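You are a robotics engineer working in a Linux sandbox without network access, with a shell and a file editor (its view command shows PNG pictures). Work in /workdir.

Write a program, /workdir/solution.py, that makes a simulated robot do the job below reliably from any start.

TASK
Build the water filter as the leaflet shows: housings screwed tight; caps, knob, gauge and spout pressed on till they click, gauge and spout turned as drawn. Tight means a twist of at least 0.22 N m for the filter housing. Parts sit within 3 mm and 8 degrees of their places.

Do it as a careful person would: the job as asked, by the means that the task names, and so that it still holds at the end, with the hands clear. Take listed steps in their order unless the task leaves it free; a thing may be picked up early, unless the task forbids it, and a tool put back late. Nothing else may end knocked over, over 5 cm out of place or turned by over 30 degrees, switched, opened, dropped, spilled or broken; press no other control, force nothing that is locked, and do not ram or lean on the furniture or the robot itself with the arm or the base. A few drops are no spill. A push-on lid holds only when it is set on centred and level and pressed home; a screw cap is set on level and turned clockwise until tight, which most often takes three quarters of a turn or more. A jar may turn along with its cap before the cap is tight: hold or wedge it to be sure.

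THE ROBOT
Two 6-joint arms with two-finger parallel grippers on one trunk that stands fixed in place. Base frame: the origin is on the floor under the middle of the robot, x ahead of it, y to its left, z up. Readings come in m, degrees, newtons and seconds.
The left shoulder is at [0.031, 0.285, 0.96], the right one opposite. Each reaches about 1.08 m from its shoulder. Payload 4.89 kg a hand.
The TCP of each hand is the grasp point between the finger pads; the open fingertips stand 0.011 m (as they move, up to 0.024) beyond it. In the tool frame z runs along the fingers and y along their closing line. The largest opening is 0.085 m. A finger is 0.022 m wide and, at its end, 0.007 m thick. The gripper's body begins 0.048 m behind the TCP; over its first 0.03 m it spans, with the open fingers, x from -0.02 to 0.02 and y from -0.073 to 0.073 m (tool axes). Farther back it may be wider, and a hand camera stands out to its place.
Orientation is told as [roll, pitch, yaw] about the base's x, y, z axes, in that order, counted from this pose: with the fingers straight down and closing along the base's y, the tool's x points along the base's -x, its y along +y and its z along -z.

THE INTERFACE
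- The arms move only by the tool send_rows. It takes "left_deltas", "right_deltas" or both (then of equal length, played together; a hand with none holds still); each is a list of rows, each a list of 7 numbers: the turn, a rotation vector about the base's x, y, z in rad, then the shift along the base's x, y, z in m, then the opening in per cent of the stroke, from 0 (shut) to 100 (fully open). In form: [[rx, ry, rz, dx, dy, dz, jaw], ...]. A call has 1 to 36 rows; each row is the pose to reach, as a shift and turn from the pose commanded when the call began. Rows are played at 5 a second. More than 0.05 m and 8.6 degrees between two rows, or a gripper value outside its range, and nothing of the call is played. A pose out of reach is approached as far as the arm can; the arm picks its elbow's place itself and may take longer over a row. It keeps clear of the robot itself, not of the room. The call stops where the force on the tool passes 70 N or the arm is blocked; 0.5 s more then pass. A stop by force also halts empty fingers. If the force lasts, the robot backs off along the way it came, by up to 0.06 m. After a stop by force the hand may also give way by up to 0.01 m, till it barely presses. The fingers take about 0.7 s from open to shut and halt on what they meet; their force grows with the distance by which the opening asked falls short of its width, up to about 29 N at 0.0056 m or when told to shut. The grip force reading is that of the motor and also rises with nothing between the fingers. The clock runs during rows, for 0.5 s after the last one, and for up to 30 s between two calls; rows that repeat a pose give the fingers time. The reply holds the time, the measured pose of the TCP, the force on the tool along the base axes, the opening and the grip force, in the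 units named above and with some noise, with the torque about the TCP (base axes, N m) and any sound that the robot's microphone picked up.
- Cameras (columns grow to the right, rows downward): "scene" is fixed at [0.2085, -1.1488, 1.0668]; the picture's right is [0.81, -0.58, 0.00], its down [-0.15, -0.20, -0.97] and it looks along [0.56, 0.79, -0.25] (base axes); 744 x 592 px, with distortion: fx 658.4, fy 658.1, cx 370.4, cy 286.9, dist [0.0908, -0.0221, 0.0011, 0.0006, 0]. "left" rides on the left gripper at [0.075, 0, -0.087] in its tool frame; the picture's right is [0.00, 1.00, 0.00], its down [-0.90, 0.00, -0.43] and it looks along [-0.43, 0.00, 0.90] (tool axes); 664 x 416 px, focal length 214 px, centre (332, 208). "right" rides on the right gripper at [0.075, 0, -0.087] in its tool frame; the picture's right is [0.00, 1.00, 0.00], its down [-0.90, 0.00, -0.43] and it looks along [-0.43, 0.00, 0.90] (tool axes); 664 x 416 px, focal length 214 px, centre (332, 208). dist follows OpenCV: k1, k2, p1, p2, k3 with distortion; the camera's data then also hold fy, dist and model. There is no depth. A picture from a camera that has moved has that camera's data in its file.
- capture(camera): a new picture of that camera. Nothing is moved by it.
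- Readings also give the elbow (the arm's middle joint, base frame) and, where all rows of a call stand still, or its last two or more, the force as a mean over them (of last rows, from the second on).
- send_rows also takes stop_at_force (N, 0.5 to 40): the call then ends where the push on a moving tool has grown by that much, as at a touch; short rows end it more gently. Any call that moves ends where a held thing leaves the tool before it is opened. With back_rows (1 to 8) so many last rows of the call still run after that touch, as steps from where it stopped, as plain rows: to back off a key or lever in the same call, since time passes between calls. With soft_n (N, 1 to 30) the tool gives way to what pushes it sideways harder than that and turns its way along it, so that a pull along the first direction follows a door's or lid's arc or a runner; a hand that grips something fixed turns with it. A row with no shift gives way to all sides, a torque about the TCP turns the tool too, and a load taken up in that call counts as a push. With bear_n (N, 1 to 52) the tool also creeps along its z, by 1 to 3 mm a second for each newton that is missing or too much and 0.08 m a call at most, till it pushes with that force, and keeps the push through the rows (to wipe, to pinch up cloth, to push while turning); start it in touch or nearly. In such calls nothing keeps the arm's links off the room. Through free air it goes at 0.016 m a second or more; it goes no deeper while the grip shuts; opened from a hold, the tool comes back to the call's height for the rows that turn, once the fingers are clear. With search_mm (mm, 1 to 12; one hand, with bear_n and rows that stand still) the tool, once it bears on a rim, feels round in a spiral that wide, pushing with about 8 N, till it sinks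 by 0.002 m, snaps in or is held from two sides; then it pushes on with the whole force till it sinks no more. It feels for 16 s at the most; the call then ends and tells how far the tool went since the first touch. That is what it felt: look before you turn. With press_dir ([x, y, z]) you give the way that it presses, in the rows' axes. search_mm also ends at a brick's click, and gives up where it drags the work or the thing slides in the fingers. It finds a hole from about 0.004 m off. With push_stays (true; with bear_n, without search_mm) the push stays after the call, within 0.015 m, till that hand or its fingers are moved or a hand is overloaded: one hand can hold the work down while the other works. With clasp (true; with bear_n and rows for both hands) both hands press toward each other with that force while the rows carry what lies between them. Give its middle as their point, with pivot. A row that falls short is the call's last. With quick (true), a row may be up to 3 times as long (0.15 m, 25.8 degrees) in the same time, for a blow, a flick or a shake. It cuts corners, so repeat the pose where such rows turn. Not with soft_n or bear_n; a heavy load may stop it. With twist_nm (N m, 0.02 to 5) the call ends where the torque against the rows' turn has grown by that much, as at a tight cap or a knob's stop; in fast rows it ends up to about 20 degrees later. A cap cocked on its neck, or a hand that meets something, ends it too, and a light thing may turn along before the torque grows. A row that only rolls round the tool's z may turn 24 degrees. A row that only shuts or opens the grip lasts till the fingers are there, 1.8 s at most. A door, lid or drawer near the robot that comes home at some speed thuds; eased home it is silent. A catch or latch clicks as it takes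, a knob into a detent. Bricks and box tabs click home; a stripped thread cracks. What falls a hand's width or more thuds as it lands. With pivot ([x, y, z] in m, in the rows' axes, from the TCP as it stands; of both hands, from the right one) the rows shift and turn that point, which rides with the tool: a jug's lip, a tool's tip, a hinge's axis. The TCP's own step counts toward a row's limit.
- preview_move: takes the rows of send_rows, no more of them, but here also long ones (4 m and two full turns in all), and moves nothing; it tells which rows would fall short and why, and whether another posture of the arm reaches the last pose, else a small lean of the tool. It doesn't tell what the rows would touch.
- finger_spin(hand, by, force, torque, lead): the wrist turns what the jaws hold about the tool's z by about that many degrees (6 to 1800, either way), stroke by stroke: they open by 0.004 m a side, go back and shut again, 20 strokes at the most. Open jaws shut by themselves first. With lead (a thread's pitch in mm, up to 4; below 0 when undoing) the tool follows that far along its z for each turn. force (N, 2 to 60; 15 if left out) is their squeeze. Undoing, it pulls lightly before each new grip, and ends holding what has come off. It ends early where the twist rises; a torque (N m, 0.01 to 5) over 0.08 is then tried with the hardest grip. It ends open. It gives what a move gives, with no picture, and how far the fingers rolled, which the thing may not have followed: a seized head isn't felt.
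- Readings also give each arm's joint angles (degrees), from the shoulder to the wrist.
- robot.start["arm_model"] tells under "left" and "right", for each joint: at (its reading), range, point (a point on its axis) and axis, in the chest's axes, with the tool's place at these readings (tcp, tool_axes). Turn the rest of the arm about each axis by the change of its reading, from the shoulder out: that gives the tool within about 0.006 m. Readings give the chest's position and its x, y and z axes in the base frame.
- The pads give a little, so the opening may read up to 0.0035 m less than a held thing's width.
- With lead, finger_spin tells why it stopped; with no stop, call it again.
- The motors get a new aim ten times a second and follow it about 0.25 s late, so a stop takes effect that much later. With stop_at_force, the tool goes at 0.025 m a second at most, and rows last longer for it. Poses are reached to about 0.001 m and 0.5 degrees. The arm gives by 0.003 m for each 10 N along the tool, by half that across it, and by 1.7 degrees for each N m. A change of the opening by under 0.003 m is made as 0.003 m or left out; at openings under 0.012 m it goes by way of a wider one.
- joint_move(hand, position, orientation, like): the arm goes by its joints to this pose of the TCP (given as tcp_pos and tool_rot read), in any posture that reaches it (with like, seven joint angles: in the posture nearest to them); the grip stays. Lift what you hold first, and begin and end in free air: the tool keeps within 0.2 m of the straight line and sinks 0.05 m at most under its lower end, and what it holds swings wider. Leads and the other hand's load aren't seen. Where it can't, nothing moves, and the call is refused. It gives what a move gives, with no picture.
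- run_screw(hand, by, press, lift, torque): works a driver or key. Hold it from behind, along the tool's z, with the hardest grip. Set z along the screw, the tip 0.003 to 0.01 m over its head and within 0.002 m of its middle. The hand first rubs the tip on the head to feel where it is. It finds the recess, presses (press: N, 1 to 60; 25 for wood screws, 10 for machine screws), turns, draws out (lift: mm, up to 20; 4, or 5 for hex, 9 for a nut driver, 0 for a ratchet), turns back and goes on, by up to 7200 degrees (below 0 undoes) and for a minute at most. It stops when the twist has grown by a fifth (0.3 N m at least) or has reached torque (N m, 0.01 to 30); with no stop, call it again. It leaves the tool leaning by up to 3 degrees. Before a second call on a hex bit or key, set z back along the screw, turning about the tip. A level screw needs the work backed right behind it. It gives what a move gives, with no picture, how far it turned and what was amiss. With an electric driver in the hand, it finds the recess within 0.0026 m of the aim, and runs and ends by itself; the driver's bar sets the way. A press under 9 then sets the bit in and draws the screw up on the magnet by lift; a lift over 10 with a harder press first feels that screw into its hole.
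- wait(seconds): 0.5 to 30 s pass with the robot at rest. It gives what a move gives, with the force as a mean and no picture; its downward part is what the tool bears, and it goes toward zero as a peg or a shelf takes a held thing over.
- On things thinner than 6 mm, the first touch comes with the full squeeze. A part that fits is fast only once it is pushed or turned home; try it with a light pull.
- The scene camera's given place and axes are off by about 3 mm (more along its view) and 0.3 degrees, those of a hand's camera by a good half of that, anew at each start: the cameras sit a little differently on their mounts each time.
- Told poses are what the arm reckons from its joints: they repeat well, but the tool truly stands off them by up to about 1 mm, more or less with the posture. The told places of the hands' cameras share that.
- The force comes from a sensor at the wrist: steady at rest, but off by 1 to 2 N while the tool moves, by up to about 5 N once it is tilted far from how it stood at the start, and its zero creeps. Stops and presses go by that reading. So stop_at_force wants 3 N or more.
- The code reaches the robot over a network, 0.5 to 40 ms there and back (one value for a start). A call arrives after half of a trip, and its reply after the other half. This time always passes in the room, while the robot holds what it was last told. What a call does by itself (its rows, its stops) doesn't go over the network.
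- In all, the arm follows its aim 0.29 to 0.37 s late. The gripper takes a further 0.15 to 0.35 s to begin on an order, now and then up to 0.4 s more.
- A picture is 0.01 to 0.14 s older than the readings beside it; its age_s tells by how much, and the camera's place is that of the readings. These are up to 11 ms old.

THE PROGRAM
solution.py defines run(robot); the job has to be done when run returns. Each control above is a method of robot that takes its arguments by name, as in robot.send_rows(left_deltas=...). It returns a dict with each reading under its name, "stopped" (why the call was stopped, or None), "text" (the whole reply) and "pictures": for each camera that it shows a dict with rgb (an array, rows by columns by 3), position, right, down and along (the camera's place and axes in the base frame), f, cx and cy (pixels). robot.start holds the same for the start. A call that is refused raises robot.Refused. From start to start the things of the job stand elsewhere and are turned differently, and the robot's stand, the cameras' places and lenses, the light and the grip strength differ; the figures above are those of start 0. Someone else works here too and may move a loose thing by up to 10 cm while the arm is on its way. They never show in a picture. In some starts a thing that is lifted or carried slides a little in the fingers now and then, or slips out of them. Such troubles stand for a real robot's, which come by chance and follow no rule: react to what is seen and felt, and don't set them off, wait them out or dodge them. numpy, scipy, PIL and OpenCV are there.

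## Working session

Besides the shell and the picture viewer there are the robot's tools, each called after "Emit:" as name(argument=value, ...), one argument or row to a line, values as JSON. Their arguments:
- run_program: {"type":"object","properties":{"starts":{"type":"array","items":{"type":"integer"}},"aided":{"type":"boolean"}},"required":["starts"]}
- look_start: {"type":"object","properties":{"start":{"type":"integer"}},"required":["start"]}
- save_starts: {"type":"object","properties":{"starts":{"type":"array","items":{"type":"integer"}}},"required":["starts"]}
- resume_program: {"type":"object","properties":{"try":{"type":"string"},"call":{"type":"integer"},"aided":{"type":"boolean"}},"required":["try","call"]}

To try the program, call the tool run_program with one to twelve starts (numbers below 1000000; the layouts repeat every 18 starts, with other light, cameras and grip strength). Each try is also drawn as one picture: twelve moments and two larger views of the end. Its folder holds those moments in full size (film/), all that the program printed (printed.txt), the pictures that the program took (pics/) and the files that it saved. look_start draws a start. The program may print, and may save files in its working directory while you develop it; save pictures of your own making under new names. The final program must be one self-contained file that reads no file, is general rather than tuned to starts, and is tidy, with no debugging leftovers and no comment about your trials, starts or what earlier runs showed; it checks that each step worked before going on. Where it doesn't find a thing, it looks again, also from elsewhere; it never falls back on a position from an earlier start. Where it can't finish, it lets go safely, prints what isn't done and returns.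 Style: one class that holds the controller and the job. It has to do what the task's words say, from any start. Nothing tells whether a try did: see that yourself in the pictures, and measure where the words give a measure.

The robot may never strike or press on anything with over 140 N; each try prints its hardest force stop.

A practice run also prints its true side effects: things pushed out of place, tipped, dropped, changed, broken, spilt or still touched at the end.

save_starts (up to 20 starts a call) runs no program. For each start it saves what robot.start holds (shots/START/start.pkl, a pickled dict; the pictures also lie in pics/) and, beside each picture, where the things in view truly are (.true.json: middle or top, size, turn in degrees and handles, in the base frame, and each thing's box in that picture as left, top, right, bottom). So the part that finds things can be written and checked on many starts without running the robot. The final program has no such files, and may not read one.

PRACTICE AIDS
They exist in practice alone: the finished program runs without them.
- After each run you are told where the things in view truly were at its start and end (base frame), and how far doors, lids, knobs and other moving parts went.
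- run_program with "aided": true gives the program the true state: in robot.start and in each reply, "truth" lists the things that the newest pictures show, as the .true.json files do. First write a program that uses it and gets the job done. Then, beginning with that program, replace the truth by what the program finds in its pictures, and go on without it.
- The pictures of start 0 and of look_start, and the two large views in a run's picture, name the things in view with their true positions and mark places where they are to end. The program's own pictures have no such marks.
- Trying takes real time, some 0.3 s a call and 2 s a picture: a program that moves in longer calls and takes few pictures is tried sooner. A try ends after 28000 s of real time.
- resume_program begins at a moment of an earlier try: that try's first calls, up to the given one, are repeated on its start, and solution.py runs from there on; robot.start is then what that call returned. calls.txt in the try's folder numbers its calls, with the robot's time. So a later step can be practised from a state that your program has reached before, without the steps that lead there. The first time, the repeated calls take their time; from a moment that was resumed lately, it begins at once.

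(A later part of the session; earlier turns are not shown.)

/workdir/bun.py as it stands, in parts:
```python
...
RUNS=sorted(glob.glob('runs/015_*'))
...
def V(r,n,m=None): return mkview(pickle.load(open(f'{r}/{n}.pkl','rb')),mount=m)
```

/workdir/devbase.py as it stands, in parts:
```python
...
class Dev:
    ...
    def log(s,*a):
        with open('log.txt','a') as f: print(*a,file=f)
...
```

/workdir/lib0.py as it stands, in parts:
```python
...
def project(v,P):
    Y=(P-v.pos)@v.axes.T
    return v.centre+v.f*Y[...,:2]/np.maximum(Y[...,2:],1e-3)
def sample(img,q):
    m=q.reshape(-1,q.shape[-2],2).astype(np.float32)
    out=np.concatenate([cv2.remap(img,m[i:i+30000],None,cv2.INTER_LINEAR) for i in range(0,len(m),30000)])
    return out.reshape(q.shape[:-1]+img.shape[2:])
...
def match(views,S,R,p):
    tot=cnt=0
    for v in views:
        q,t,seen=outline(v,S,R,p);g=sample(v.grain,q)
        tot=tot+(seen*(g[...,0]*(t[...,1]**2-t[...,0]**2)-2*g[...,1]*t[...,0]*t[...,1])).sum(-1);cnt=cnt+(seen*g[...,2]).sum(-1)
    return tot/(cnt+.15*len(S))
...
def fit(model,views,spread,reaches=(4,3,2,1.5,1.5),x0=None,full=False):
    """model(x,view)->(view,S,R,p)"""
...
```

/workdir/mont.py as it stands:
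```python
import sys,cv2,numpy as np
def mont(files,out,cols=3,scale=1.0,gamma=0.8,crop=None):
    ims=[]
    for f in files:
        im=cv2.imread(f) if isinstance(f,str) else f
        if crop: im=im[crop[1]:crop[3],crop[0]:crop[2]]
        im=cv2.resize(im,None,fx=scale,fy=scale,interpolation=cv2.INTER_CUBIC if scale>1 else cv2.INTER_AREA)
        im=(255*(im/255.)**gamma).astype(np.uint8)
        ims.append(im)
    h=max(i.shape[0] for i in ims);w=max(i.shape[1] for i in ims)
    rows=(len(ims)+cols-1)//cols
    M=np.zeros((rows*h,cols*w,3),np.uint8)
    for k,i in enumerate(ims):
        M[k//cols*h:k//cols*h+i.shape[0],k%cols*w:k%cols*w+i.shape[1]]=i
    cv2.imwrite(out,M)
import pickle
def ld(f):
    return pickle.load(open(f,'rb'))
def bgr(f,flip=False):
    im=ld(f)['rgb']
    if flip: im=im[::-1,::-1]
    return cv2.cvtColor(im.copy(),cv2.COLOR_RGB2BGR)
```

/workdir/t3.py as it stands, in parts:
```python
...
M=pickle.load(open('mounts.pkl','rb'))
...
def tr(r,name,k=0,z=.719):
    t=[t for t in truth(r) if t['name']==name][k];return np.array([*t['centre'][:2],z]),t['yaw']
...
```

```bash
cd /workdir; cat > src/a_head.py <<'EOF'
"""Builds the water filter: seals, cartridges, centring rings, housings, caps, gauge, knob, tray, grid, spout.

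Parts are found by matching their edges and colours in the pictures of the hand cameras. Shapes are
written in millimetres with the origin under the middle of the part; all else is in metres and degrees.
"""
from types import SimpleNamespace

import cv2
import numpy as np
from scipy.spatial.transform import Rotation

UP = np.array([0.0, 0.0, 1.0])
TABLE, BOARD, RAILS, DECK = 0.710, 0.719, 0.726, 0.738  # heights of what parts can rest on
CAMERA = np.array([0.075, 0.0, -0.087])                 # in the tool frame
STROKE = 0.085
TIGHT = 0.36                                            # N m, well over the twist that is asked
PITCH = 0.003                                           # of the housings' thread


def turn(x=0.0, y=0.0, z=0.0):
    return Rotation.from_euler('xyz', [x, y, z], degrees=True).as_matrix()


def tool_axes(yaw, pitch, roll=0.0):
    return turn(roll, pitch, yaw) @ np.diag([-1.0, 1.0, -1.0])


def heading(vector):
    return np.degrees(np.arctan2(vector[1], vector[0]))


def wrap(angle, period=360):
    return (angle + period / 2) % period - period / 2


def fingertip(width):
    """How far the fingertips stand beyond the TCP at this opening."""
    return 0.0113 + 0.0572 * (np.sqrt(1 - (width / 0.1144 - 0.103) ** 2) - 0.767)


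def edge_rows(points, along, face, wall, radius=0.0):
    """Edge samples: place, direction, the normals of the two faces that meet there, and a radius.

    With a radius, the sample lies on the outline of a round body about that place and direction.
    """
    columns = [np.broadcast_to(v, points.shape) for v in (points / 1000, along, face, wall)]
    return np.hstack(columns + [np.full((len(points), 1), radius / 1000)])


def circle(radius, z, face=1, wall=False):
    angles = np.linspace(0, 2 * np.pi, int(np.clip(1.8 * radius, 12, 36)), endpoint=False)
    out = np.c_[np.cos(angles), np.sin(angles), 0 * angles]
    return edge_rows(radius * out + z * UP, np.cross(UP, out), face * UP, out if wall else face * UP)


def square(half, z, face=1, wall=False):
    out = np.repeat([[1, 0, 0], [0, 1, 0], [-1, 0, 0], [0, -1, 0]], 8, axis=0)
    along = np.cross(UP, out)
    points = half * (out + np.tile(np.linspace(-0.78, 0.78, 8), 4)[:, None] * along) + z * UP
    return edge_rows(points, along, face * UP, out if wall else face * UP)


def tube(path, radius):
    along = np.gradient(path, axis=0)
    along /= np.linalg.norm(along, axis=1, keepdims=True)
    return np.vstack([edge_rows(path, along, 0, 0, side * radius) for side in (1, -1)])


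def flanks(radius, low, high):
    count = int(np.clip((high - low) / 4, 2, 12))
    return tube(np.linspace(low, high, 2 * count + 1)[1::2, None] * UP, radius)


def cylinder(radius, low, high):
    return np.vstack([circle(radius, high, 1, True), circle(radius, low, -1, True), flanks(radius, low, high)])


def bend(x, z, radius, start, count):
    angles = np.radians(np.linspace(start, start - 90, count))
    return np.c_[x + radius * np.cos(angles), 0 * angles, z + radius * np.sin(angles)]


def shifted(shape, offset):
    return shape + np.r_[offset, np.zeros(shape.shape[1] - 3)]


def spots(radius, z):
    return circle(radius, z)[:12 * (int(np.clip(1.8 * radius, 12, 36)) // 12):int(np.clip(1.8 * radius, 12, 36)) // 12, :3]

EOF
cat > t5.py <<'EOF'
from bun import *
import time
exec(open('t3.py').read().split("def tube")[0].split("import sys")[1])
import lib0
A={};exec(open('src/a_head.py').read(),A)
for k in 'circle square tube flanks cylinder bend'.split(): globals()[k]=A[k]
def spots(r,z): a=np.arange(8)*np.pi/4;return np.c_[r*np.cos(a),r*np.sin(a),a*0+z]/1000
ARCH=np.vstack([np.linspace(37,98,12)[:,None]*UP,bend(32.6,101.4,32.6,180,8),np.linspace([36,0,134],[51,0,134],3),bend(54.6,118.2,15.8,90,5),np.linspace([70.4,0,114],[70.4,0,101],3)])
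cap=np.vstack([cylinder(11,.5,14.4),circle(9.4,17.1),circle(5.2,0,-1)])
cart=np.vstack([cylinder(16.5,.5,77.2),circle(5,88.5)])
neck=np.vstack([cylinder(22.1,28,42.6),circle(18.5,42.6),circle(5,51)])
K=dict(
seal=('r',np.vstack([circle(27.6,3.8,1,True),circle(27.6,1,-1,True),circle(22.4,3.8)]),spots(25,4),'red',[.726],0),
wcap=('r',cap,spots(7.5,17),'white',[.71,.719],0),kcap=('r',cap,spots(7.5,17),'black',[.71,.719],0),bcap=('r',cap,spots(7.5,17),'blue',[.71,.719],0),
knob=('r',np.vstack([cylinder(15,13.1,21.1),circle(12.4,25.6)]),spots(8,25),'teal',[.71,.719],0),
gauge=('r',np.vstack([cylinder(17,11.4,22.3),circle(15.3,24)]),spots(6,24),'white',[.71,.719],0),
tray=('r',np.vstack([square(27.3,21,1,True),square(24,21),square(26.8,.5,-1,True)]),spots(15,15),'grey',[.71,.719],90),
grid=('r',np.vstack([square(23.2,15.6,1,True),square(23,0,-1,True),circle(5.6,34.7)]),spots(15,16),'grey',[.71,.719],90),
spout=('r',np.vstack([cylinder(12,0,29),tube(ARCH[:12],5)]),np.linspace(40,100,8)[:,None]*UP/1000,'any',[.719],0),
wcart=('l',cart,spots(12,77),'white',[.71,.719],0),kcart=('l',cart,spots(12,77),'black',[.71,.719],0),bcart=('l',cart,spots(12,77),'blue',[.71,.719],0),
ring=('l',np.vstack([cylinder(18,1.5,9.2),circle(5.2,9.2)]),spots(12,9),'yellow',[.71,.719],0),
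hous=('l',np.vstack([cylinder(27.1,1.2,15.3),circle(22.5,15.3),flanks(26.5,15,99),circle(26.5,99,1,True)]),spots(24.7,15),'grey',[.71,.719],0),
neck=('r',neck,spots(20.3,42),'grey',[.71],0))
def cmask(v,c):
    if not hasattr(v,'cm'):
        v.cm={};L=np.log(v.colour+.004);v.rg,v.bg,v.L=L[...,0]-L[...,1],L[...,2]-L[...,1],np.log(v.colour.mean(2)+.004)
        v.busy=cv2.blur(np.hypot(v.grain[...,0],v.grain[...,1]),(15,15))>.16
    if c not in v.cm:
        r,b,L=v.rg,v.bg,v.L;plain=(abs(r)<.17)&(abs(b)<.3)
        v.cm[c]=({'red':lambda:(r>.5)&(b>-.7),'yellow':lambda:(b+2*r<-.15)&(r>0),'teal':lambda:(r<-.3)&(b<.22),'blue':lambda:(r<-.3)&(b>.25),'white':lambda:plain&(L-2*b>-.8),'black':lambda:plain&(L-2*b<-.65),'grey':lambda:plain,'any':lambda:L<9}[c]()&v.busy&(v.free>0)).astype(np.float32)
    return v.cm[c]
def hue(views,c,D,R,p):
    a=n=0
    for v in views:
        q=project(v,D@R.T+p[...,None,:]);a=a+sample(cmask(v,c),q).sum(-1);n=n+sample(v.grain,q)[...,2].sum(-1)
    return a/(n+2)
def search(k,views,box):
    h,S,D,c,levels,per=K[k]
    P=np.stack(np.meshgrid(np.arange(box[0],box[1],.003),np.arange(box[2],box[3],.003),levels),-1).reshape(-1,3)
    P=P[hue(views,c,D,np.eye(3),P)>.5];C=[]
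    if not len(P): return [],0
    for yaw in np.arange(0,per or 1,10):
        R=turn([0,0,yaw]);s=match(views,S[::2],R,P);C.append(np.c_[s,P,np.full(len(P),yaw)])
    C=np.vstack(C);C=C[np.argsort(-C[:,0])];out=[]
    while len(C) and len(out)<5:
        b=C[0];C=C[np.linalg.norm(C[:,1:3]-b[1:3],axis=1)>.02]
        f=lambda x,v:(v,S,turn([0,0,b[4]+x[2]]),b[1:4]+np.r_[x[:2],0]/1000)
        x,e=fit(f,views,[3,3,5 if per else .001],(2.5,1.5));m=f(x,0)
        out.append((float(match(views,*m[1:])),m[3],float(hue(views,c,D,m[2],m[3]))))
    return sorted(out,key=lambda o:-o[0]),len(P)
if __name__=='__main__':
  for r in RUNS:
    vs=[V(r,'sr%d'%k,M[r]['r']) for k in range(5)]+[V(r,'sl%d'%k,M[r]['l']) for k in range(4)]
    by=tr(r,'water filter base')[0][1];s=r[9:]+': ';t0=time.time()
    for k in K:
        box=(.5,.97,-.8,by) if K[k][0]=='r' else (.5,.97,by,.62)
        if k=='neck': box=(.55,1,-.35,.3)
        o,n=search(k,vs[:5] if K[k][0]=='r' else vs[5:],box);cnt=3 if k in('seal','ring','hous','neck') else 1
        s+=f"{k} {' '.join('%.2f'%a[0] for a in o[cnt-1:cnt+1])} ({o[cnt-1][2] if len(o)>=cnt else 0:.1f}) | "
    print(s,round(time.time()-t0,1))
EOF
time python t5.py
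```

```text
start1: seal 0.82 (0.9) | wcap 0.74 0.29 (0.9) | kcap 0.72 0.25 (0.9) | bcap 0.84 (0.7) | knob 0.82 (1.0) | gauge 0.78 0.32 (1.0) | tray 0.77 0.41 (0.9) | grid 0.60 0.47 (0.9) | spout 0.46 0.31 (1.0) | wcart 0.76 0.34 (0.8) | kcart 0.74 0.27 (0.8) | bcart 0.84 0.26 (0.8) | ring 0.84 0.07 (0.8) | hous 0.68 0.33 (0.9) | neck 0.63 0.40 (0.9) |  27.0
start15: seal 0.84 (0.9) | wcap 0.75 0.33 (0.9) | kcap 0.71 0.31 (0.9) | bcap 0.83 (0.8) | knob 0.82 (1.0) | gauge 0.79 0.35 (1.0) | tray 0.78 0.55 (0.9) | grid 0.72 0.48 (0.9) | spout 0.45 0.29 (1.0) | wcart 0.70 0.27 (0.9) | kcart 0.71 0.26 (0.9) | bcart 0.80 0.22 (0.9) | ring 0.82 (0.9) | hous 0.49 0.27 (0.9) | neck 0.63 0.47 (0.9) |  25.7
start16: seal 0.87 (0.9) | wcap 0.79 0.61 (1.0) | kcap 0.62 0.24 (0.8) | bcap 0.75 (0.8) | knob 0.80 (1.0) | gauge 0.76 0.43 (0.9) | tray 0.84 0.62 (0.9) | grid 0.65 0.53 (0.9) | spout 0.47 0.31 (0.9) | wcart 0.67 0.19 (0.9) | kcart 0.69 0.23 (0.9) | bcart 0.78 0.28 (0.8) | ring 0.85 0.05 (0.9) | hous 0.44 0.24 (0.9) | neck 0.69 0.52 (0.9) |  23.5
start17: seal 0.84 (0.9) | wcap 0.82 0.36 (1.0) | kcap 0.72 0.24 (0.9) | bcap 0.83 (0.8) | knob 0.80 (1.0) | gauge 0.74 0.32 (0.9) | tray 0.84 0.31 (0.9) | grid 0.51 0.48 (0.9) | spout 0.44 0.35 (0.9) | wcart 0.78 0.26 (0.8) | kcart 0.81 0.13 (0.8) | bcart 0.82 0.25 (0.8) | ring 0.85 (0.9) | hous 0.64 0.34 (0.9) | neck 0.63 0.46 (0.8) |  26.2
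start18: seal 0.83 0.15 (0.9) | wcap 0.74 0.36 (1.0) | kcap 0.71 0.28 (0.9) | bcap 0.83 (0.8) | knob 0.79 (0.9) | gauge 0.74 0.39 (0.9) | tray 0.81 0.56 (0.9) | grid 0.62 0.54 (0.9) | spout 0.42 0.28 (0.9) | wcart 0.80 0.24 (0.9) | kcart 0.82 0.18 (0.9) | bcart 0.85 0.34 (0.9) | ring 0.87 (0.9) | hous 0.58 0.34 (0.9) | neck 0.67 0.52 (0.9) |  27.7
start2: seal 0.88 (0.9) | wcap 0.81 0.39 (0.9) | kcap 0.72 0.28 (0.8) | bcap 0.82 (0.6) | knob 0.79 (1.0) | gauge 0.77 0.38 (1.0) | tray 0.82 0.66 (0.9) | grid 0.62 0.58 (0.9) | spout 0.44 0.31 (0.9) | wcart 0.77 0.30 (0.9) | kcart 0.78 0.40 (0.9) | bcart 0.79 0.14 (0.8) | ring 0.90 0.10 (0.9) | hous 0.55 0.37 (0.7) | neck 0.65 0.43 (0.9) |  20.9
start3: seal 0.84 (0.9) | wcap 0.77 0.31 (1.0) | kcap 0.67 0.23 (0.8) | bcap 0.81 (0.7) | knob 0.78 (0.9) | gauge 0.75 0.37 (1.0) | tray 0.80 0.42 (0.9) | grid 0.56 0.48 (0.9) | spout 0.44 0.25 (0.9) | wcart 0.73 0.22 (0.9) | kcart 0.78 0.20 (0.9) | bcart 0.81 0.35 (0.8) | ring 0.81 0.02 (0.9) | hous 0.54 0.29 (0.9) | neck 0.68 0.48 (0.8) |  24.9
start4: seal 0.84 (0.9) | wcap 0.81 0.33 (1.0) | kcap 0.74 0.30 (0.9) | bcap 0.82 (0.8) | knob 0.84 (1.0) | gauge 0.78 0.34 (1.0) | tray 0.84 0.55 (0.9) | grid 0.69 0.48 (0.9) | spout 0.49 0.27 (1.0) | wcart 0.79 0.32 (0.9) | kcart 0.82 0.19 (0.9) | bcart 0.84 0.26 (0.8) | ring 0.85 (0.9) | hous 0.63 0.34 (0.9) | neck 0.70 0.46 (0.9) |  28.4
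start5: seal 0.85 (0.9) | wcap 0.76 0.40 (1.0) | kcap 0.79 0.25 (0.9) | bcap 0.79 (0.6) | knob 0.83 (1.0) | gauge 0.77 0.31 (0.9) | tray 0.81 0.42 (0.9) | grid 0.62 0.53 (0.9) | spout 0.47 0.30 (1.0) | wcart 0.82 0.29 (0.9) | kcart 0.83 0.20 (0.9) | bcart 0.84 0.27 (0.8) | ring 0.86 0.06 (0.9) | hous 0.63 0.33 (0.9) | neck 0.69 0.48 (0.9) |  27.4
start6: seal 0.87 (1.0) | wcap 0.81 0.68 (1.0) | kcap 0.68 0.26 (0.8) | bcap 0.87 (0.8) | knob 0.79 (0.9) | gauge 0.73 0.39 (0.9) | tray 0.82 0.58 (0.9) | grid 0.61 0.55 (0.9) | spout 0.50 0.31 (0.9) | wcart 0.74 0.25 (0.9) | kcart 0.76 0.21 (0.9) | bcart 0.81 0.26 (0.8) | ring 0.88 0.06 (0.9) | hous 0.58 0.31 (0.9) | neck 0.70 0.55 (0.9) |  22.8
start7: seal 0.81 (0.9) | wcap 0.78 0.31 (1.0) | kcap 0.69 0.25 (0.8) | bcap 0.83 (0.8) | knob 0.76 0.07 (0.9) | gauge 0.67 0.33 (0.9) | tray 0.77 0.37 (0.9) | grid 0.62 0.44 (1.0) | spout 0.40 0.27 (0.9) | wcart 0.77 0.29 (0.9) | kcart 0.79 0.24 (0.9) | bcart 0.78 0.24 (0.7) | ring 0.84 0.09 (0.9) | hous 0.61 0.34 (0.9) | neck 0.52 0.44 (0.8) |  21.8
start8: seal 0.79 (0.9) | wcap 0.73 0.36 (1.0) | kcap 0.66 0.26 (0.9) | bcap 0.80 (0.8) | knob 0.79 (1.0) | gauge 0.75 0.29 (1.0) | tray 0.75 0.30 (0.8) | grid 0.57 0.44 (0.9) | spout 0.43 0.27 (0.9) | wcart 0.69 0.24 (0.9) | kcart 0.71 0.16 (0.9) | bcart 0.79 0.20 (0.7) | ring 0.82 -0.02 (0.9) | hous 0.57 0.29 (0.9) | neck 0.63 0.41 (0.9) |  24.9
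real	5m6.732s
user	5m0.326s
sys	0m15.839s
```

```bash
cd /workdir; python - <<'EOF'
import pickle
st=pickle.load(open('shots/0/start.pkl','rb'))
print(st['arm_model']['right']); print([k for k in st])
EOF
python -c "
from mont import *
mont([bgr('runs/015_start15/kcap.pkl',True)[150:250,282:382],bgr('runs/015_start15/grid0.pkl',True)[200:300,400:500],bgr('runs/015_start16/grid0.pkl',True)[140:340,232:432][::2,::2],bgr('runs/015_start17/grid1.pkl',True)[150:250,282:382]],'v/a.png',4,3.5,.6)"
```

```text
{'at': [4.09, -4.61, 0.0, 106.18, 101.7, 90.0, 4.1], 'range': [[-170.0, 170.0], [-95.0, 112.0], [0.0, 0.0], [2.0, 164.0], [-66.0, 273.0], [-170.0, 170.0], [-175.0, 175.0]], 'point': [[0.06, -0.42, 0.0], [0.0502, -0.2824, 0.0], [0.0502, -0.2824, 0.0], [0.0254, -0.4155, 0.4236], [0.4085, -0.3881, 0.345], [0.3994, -0.2614, 0.345], [0.4994, -0.2542, 0.2452]], 'axis': [[0.0, 0.0, 1.0], [-0.0713, 0.9975, 0.0], [0.0, 0.0, 0.0], [-0.0713, 0.9975, 0.0], [0.0713, -0.9975, 0.0], [-0.9974, -0.0713, -0.0023], [0.0023, 0.0001, -1.0]], 'slides': [False, False, False, False, False, False, False], 'tcp': [0.4997, -0.2542, 0.1032], 'tool_axes': [[-1.0, 0.0001, -0.0023], [0.0001, 1.0, 0.0001], [0.0023, 0.0001, -1.0]]}
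['stopped', 'text', 'time', 'left_tcp_pos', 'left_tool_rot', 'left_force', 'left_wrist_torque', 'left_gripper_width', 'left_grip_force', 'left_joint angles', 'left_elbow', 'right_tcp_pos', 'right_tool_rot', 'right_force', 'right_wrist_torque', 'right_gripper_width', 'right_grip_force', 'right_joint angles', 'right_elbow', 'chest position', 'chest axes', 'pictures', 'arm_model']
```

View /workdir/v/a.png

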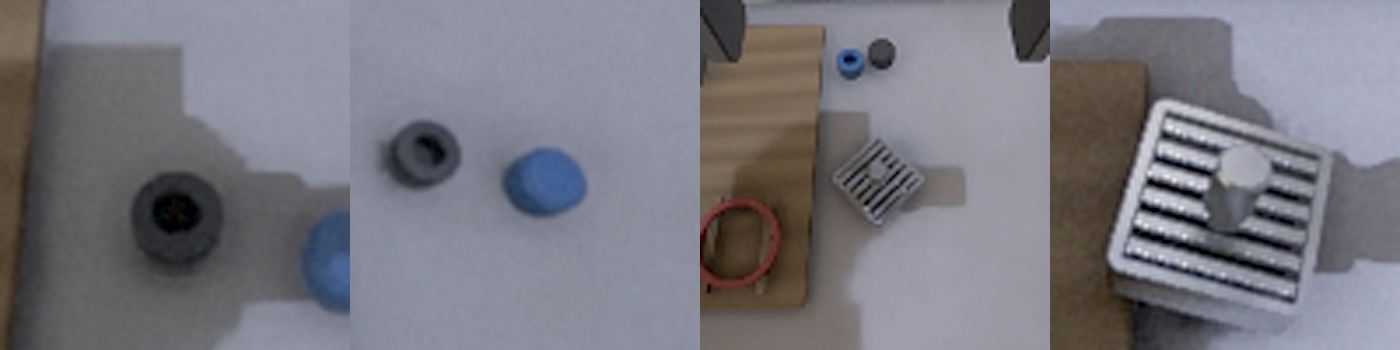

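```bash
cd /workdir && ls -la . src && cat src/a_head.py && cat lib0.py
```

```text
.:
total 52744
drwxr-xr-x  8 agent agent     4096 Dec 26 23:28 .
drwxr-xr-x 22 root  root      4096 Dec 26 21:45 ..
-rw-r--r--  1 agent agent 53869082 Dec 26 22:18 R.pkl
-rw-r--r--  1 agent agent     1376 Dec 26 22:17 ba.pkl
-rw-r--r--  1 agent agent     3337 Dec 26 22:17 ba.py
-rw-r--r--  1 agent agent     1355 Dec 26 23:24 bun.py
-rw-r--r--  1 agent agent     2872 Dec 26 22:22 devbase.py
-rw-r--r--  1 agent agent     7201 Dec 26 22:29 devcal.py
-rw-r--r--  1 agent agent     2858 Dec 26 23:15 e1.py
-rw-r--r--  1 agent agent     1453 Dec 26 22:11 geo.py
-rw-r--r--  1 agent agent     6111 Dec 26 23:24 lib0.py
-rw-r--r--  1 agent agent      866 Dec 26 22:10 mont.py
-rw-r--r--  1 agent agent     2314 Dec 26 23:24 mounts.pkl
-rw-r--r--  1 agent agent     2058 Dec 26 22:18 parts.py
-rw-r--r--  1 agent agent     3309 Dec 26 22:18 parts2.py
drwxr-xr-x  2 agent agent     4096 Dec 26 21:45 pics
drwxr-xr-x 29 agent agent     4096 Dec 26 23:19 runs
drwxr-xr-x 23 agent agent     4096 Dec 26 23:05 shots
-rw-r--r--  1 agent agent     5730 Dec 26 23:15 solution.py
drwxr-xr-x  2 agent agent     4096 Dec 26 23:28 src
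drwxr-xr-x  3 agent agent     4096 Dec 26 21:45 start0
-rw-r--r--  1 agent agent      766 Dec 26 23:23 t1.py
-rw-r--r--  1 agent agent     1502 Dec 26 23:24 t2.py
-rw-r--r--  1 agent agent     4927 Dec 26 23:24 t3.py
-rw-r--r--  1 agent agent     1805 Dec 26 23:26 t4.py
-rw-r--r--  1 agent agent     4174 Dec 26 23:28 t5.py
drwxr-xr-x  2 agent agent     4096 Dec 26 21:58 v
-rw-r--r--  1 agent agent     5167 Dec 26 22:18 vis.py

src:
total 12
drwxr-xr-x 2 agent agent 4096 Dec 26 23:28 .
drwxr-xr-x 8 agent agent 4096 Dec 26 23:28 ..
-rw-r--r-- 1 agent agent 3376 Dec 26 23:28 a_head.py
"""Builds the water filter: seals, cartridges, centring rings, housings, caps, gauge, knob, tray, grid, spout.

Parts are found by matching their edges and colours in the pictures of the hand cameras. Shapes are
written in millimetres with the origin under the middle of the part; all else is in metres and degrees.
"""
from types import SimpleNamespace

import cv2
import numpy as np
from scipy.spatial.transform import Rotation

UP = np.array([0.0, 0.0, 1.0])
TABLE, BOARD, RAILS, DECK = 0.710, 0.719, 0.726, 0.738  # heights of what parts can rest on
CAMERA = np.array([0.075, 0.0, -0.087])                 # in the tool frame
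STROKE = 0.085
TIGHT = 0.36                                            # N m, well over the twist that is asked
PITCH = 0.003                                           # of the housings' thread


def turn(x=0.0, y=0.0, z=0.0):
    return Rotation.from_euler('xyz', [x, y, z], degrees=True).as_matrix()


def tool_axes(yaw, pitch, roll=0.0):
    return turn(roll, pitch, yaw) @ np.diag([-1.0, 1.0, -1.0])


def heading(vector):
    return np.degrees(np.arctan2(vector[1], vector[0]))


def wrap(angle, period=360):
    return (angle + period / 2) % period - period / 2


def fingertip(width):
    """How far the fingertips stand beyond the TCP at this opening."""
    return 0.0113 + 0.0572 * (np.sqrt(1 - (width / 0.1144 - 0.103) ** 2) - 0.767)


def edge_rows(points, along, face, wall, radius=0.0):
    """Edge samples: place, direction, the normals of the two faces that meet there, and a radius.

    With a radius, the sample lies on the outline of a round body about that place and direction.
    """
    columns = [np.broadcast_to(v, points.shape) for v in (points / 1000, along, face, wall)]
    return np.hstack(columns + [np.full((len(points), 1), radius / 1000)])


def circle(radius, z, face=1, wall=False):
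    angles = np.linspace(0, 2 * np.pi, int(np.clip(1.8 * radius, 12, 36)), endpoint=False)
    out = np.c_[np.cos(angles), np.sin(angles), 0 * angles]
    return edge_rows(radius * out + z * UP, np.cross(UP, out), face * UP, out if wall else face * UP)


def square(half, z, face=1, wall=False):
    out = np.repeat([[1, 0, 0], [0, 1, 0], [-1, 0, 0], [0, -1, 0]], 8, axis=0)
    along = np.cross(UP, out)
    points = half * (out + np.tile(np.linspace(-0.78, 0.78, 8), 4)[:, None] * along) + z * UP
    return edge_rows(points, along, face * UP, out if wall else face * UP)


def tube(path, radius):
    along = np.gradient(path, axis=0)
    along /= np.linalg.norm(along, axis=1, keepdims=True)
    return np.vstack([edge_rows(path, along, 0, 0, side * radius) for side in (1, -1)])


def flanks(radius, low, high):
    count = int(np.clip((high - low) / 4, 2, 12))
    return tube(np.linspace(low, high, 2 * count + 1)[1::2, None] * UP, radius)


def cylinder(radius, low, high):
    return np.vstack([circle(radius, high, 1, True), circle(radius, low, -1, True), flanks(radius, low, high)])


def bend(x, z, radius, start, count):
    angles = np.radians(np.linspace(start, start - 90, count))
    return np.c_[x + radius * np.cos(angles), 0 * angles, z + radius * np.sin(angles)]


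def shifted(shape, offset):
    return shape + np.r_[offset, np.zeros(shape.shape[1] - 3)]


def spots(radius, z):
    return circle(radius, z)[:12 * (int(np.clip(1.8 * radius, 12, 36)) // 12):int(np.clip(1.8 * radius, 12, 36)) // 12, :3]

import numpy as np, cv2, pickle, glob
from types import SimpleNamespace as NS
from scipy.spatial.transform import Rotation
UP=np.array([0,0,1.])
def turn(v): return Rotation.from_rotvec(np.radians(v)).as_matrix()
def rows(point,along,face,wall,limb=0.):
    point=np.atleast_2d(point)/1000;n=len(point)
    return np.hstack([point]+[np.broadcast_to(v,(n,3)) for v in(along,face,wall)]+[np.full((n,1),limb/1000)])
def circle(r,z,face=1,wall=False,n=None):
    n=n or int(np.clip(1.8*r,12,36));a=(np.arange(n)+.5)*2*np.pi/n
    out=np.c_[np.cos(a),np.sin(a),0*a]
    return rows(r*out+z*UP,np.cross(UP,out),face*UP,out if wall else face*UP)
def sides(r,z0,z1,n=None):
    n=n or int(np.clip((z1-z0)/4,2,12));z=z0+(np.arange(n)+.5)/n*(z1-z0)
    return np.vstack([rows(z[:,None]*UP,UP,0*UP,0*UP,s*r) for s in(1,-1)])
def cylinder(r,z0,z1,n=None,m=None): return np.vstack([circle(r,z1,1,True,n),circle(r,z0,-1,True,n),sides(r,z0,z1,m)])
def square(h,z,face=1,wall=False,n=7):
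    s=np.linspace(-.75,.75,n)[:,None];L=[]
    for out in np.array([[1,0,0],[0,1,0],[-1,0,0],[0,-1,0.]]):
        al=np.cross(UP,out);L.append(rows(h*(out+s*al)+z*UP,al,face*UP,out if wall else face*UP))
    return np.vstack(L)
def shifted(S,u,v,z=0):
    S=S.copy();S[:,:3]+=np.array([u,v,z])/1000;return S
def mkview(p,w=.085,mount=None):
    rgb=p['rgb'].astype(np.float32)
    free=np.zeros(rgb.shape[:2],np.uint8);free[3:-3,3:-3]=1
    g=int(6+w*790)
    for s in(1,-1):
        cv2.fillPoly(free,[np.array([[332+s*g,232],[332+s*(g+32),232],[332+s*335,362],[332+s*335,416],[332,416],[332,330],[332+s*g,330]])],0)
    lum=cv2.blur(rgb,(5,5))[free>0];m=lum.min(1);white=lum[(m>np.percentile(m,80))&(m<=np.percentile(m,96))].mean(0)
    img=cv2.GaussianBlur(np.sqrt(rgb/white),(0,0),.6)
    grey=img.mean(2,keepdims=True);feat=np.dstack([grey,2*(img-grey)])
    u,_,vt=np.linalg.svd(np.array([p['right'],p['down'],p['along']],float))
    v=NS(pos=np.array(p['position'],float),axes=u@vt,f=p['f'],centre=np.array([p['cx'],p['cy']])-.5,free=free,feat=feat,rgb=p['rgb'],colour=cv2.blur(rgb/white,(3,3)))
    sm=cv2.GaussianBlur(feat,(0,0),.7)
    gx,gy=(cv2.Sobel(sm,-1,*d,scale=1/8) for d in((1,0),(0,1)))
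    xx,yy,xy=(gx*gx).sum(2),(gy*gy).sum(2),(gx*gy).sum(2)
    e=xx+yy;k=e+max(6*np.median(e[free>0]),.006**2)
    v.grain=np.dstack([(xx-yy)/k*free,2*xy/k*free,free]).astype(np.float32)
    return v if mount is None else mounted(v,mount)
def mounted(v,m):
    d=NS(**vars(v));d.pos=v.pos+v.axes.T@m[:3]/1000;d.axes=turn(m[3:])@v.axes;return d
def project(v,P):
    Y=(P-v.pos)@v.axes.T
    return v.centre+v.f*Y[...,:2]/np.maximum(Y[...,2:],1e-3)
def sample(img,q):
    m=q.reshape(-1,q.shape[-2],2).astype(np.float32)
    out=np.concatenate([cv2.remap(img,m[i:i+30000],None,cv2.INTER_LINEAR) for i in range(0,len(m),30000)])
    return out.reshape(q.shape[:-1]+img.shape[2:])
def outline(v,S,R,p):
    P=S[:,:3]@R.T+np.asarray(p)[...,None,:];T,A,B=(S[:,k:k+3]@R.T for k in(3,6,9))
    eye=v.pos-P;seen=np.maximum((eye*A).sum(-1),(eye*B).sum(-1))>=0
    L=S[:,12]!=0
    if L.any():
        side=np.cross(T[L],eye[...,L,:]);d=np.linalg.norm(side,axis=-1,keepdims=True)+1e-9;side/=d;r=S[L,12:13];s=np.clip(r/d,-1,1)
        P[...,L,:]+=r*(side*np.sqrt(1-s*s)+np.cross(side,T[L])*s);seen[...,L]=abs(s[...,0])<.8
    Y=(P-v.pos)@v.axes.T;D=T@v.axes.T;z=np.maximum(Y[...,2:],1e-3)
    t=D[:,:2]*z-Y[...,:2]*D[:,2:];t/=np.linalg.norm(t,axis=-1,keepdims=True)+1e-12
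    return v.centre+v.f*Y[...,:2]/z,t,seen
def match(views,S,R,p):
    tot=cnt=0
    for v in views:
        q,t,seen=outline(v,S,R,p);g=sample(v.grain,q)
        tot=tot+(seen*(g[...,0]*(t[...,1]**2-t[...,0]**2)-2*g[...,1]*t[...,0]*t[...,1])).sum(-1);cnt=cnt+(seen*g[...,2]).sum(-1)
    return tot/(cnt+.15*len(S))
def edges(v,q,t,seen,reach):
    n=np.c_[-t[:,1],t[:,0]];s=np.arange(-reach-1,reach+1.01,.5)
    line=q[:,None]+s[:,None]*n[:,None]
    P=sum(sample(v.feat,line+k*t[:,None]) for k in(-1,0,1))/3
    g=np.linalg.norm(P[:,2:]-P[:,:-2],axis=2);s=s[1:-1]
    pk=np.where((g[:,1:-1]>=g[:,2:])&(g[:,1:-1]>g[:,:-2]),g[:,1:-1],0)*np.exp(-.5*(s[1:-1]/reach)**2)
    k=pk.argmax(1)+1;i=np.arange(len(q));a,b,c=g[i,k-1],g[i,k],g[i,k+1]
    off=s[k]+.25*np.clip((a-c)/np.minimum(a-2*b+c,-1e-6),-2,2)
    w=np.clip(pk.max(1)/.04,0,1)*seen*(sample(v.grain,q[None])[0,:,2]>.99)
    return q+off[:,None]*n,n,w
def fit(model,views,spread,reaches=(4,3,2,1.5,1.5),x0=None,full=False):
    """model(x,view)->(view,S,R,p)"""
    spread=np.array(spread,float);x=np.zeros(len(spread)) if x0 is None else np.array(x0,float)
    for reach in reaches:
        E=[];
        for v in views:
            m=model(x,v);E.append(edges(m[0],*outline(*m),reach))
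        res=lambda x:np.concatenate([((outline(*model(x,v))[0]-e)*n).sum(1) for v,(e,n,_) in zip(views,E)])
        w=np.concatenate([e[2] for e in E]);r=res(x)
        J=np.array([(res(x+.01*d)-r)/.01 for d in np.eye(len(x))]).T;dx=np.zeros(len(x))
        for _ in range(8):
            W=w/(1+((r+J@dx)/(reach/5))**2)
            dx=-np.linalg.solve(J.T@(W[:,None]*J)+np.diag(spread**-2),J.T@(W*r)+x/spread**2)
        x=x+dx
    r=res(x)
    return (x,r,w) if full else (x,np.median(abs(r[w>.3])) if (w>.3).any() else 9)
def base_shape():
    L=[]
    for u in(-140,-58,24): L.append(shifted(np.vstack([cylinder(22.15,28.5,43.2),circle(18.4,43.2),circle(5,52)]),u,28))
    for u in(-140,-99,-58,24,74): L.append(shifted(cylinder(4.9,28.5,38.4),u,-42))
    L.append(shifted(cylinder(4.9,28.5,45.2),135,46));L.append(shifted(square(27.6,34),135,-29))
    return np.vstack(L)
def draw(v,items,scale=4,pad=10):
    im=cv2.resize(cv2.cvtColor((255*(v.rgb/255.)**.6).astype(np.uint8),cv2.COLOR_RGB2BGR),None,fx=scale,fy=scale,interpolation=cv2.INTER_CUBIC);A=[]
    for S,R,p in items:
        q,t,s=outline(v,S,R,p);A.append(q)
        for a in q[s]: cv2.circle(im,tuple(np.clip(np.round((a+.5)*scale-.5),-9999,9999).astype(int).tolist()),1,(0,255,0),-1)
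    if pad is None: return im
    Q=np.vstack(A);lo=np.clip(Q.min(0)-pad,0,None).astype(int)*scale;hi=(Q.max(0)+pad).astype(int)*scale
    return im[lo[1]:hi[1],lo[0]:hi[0]]
```

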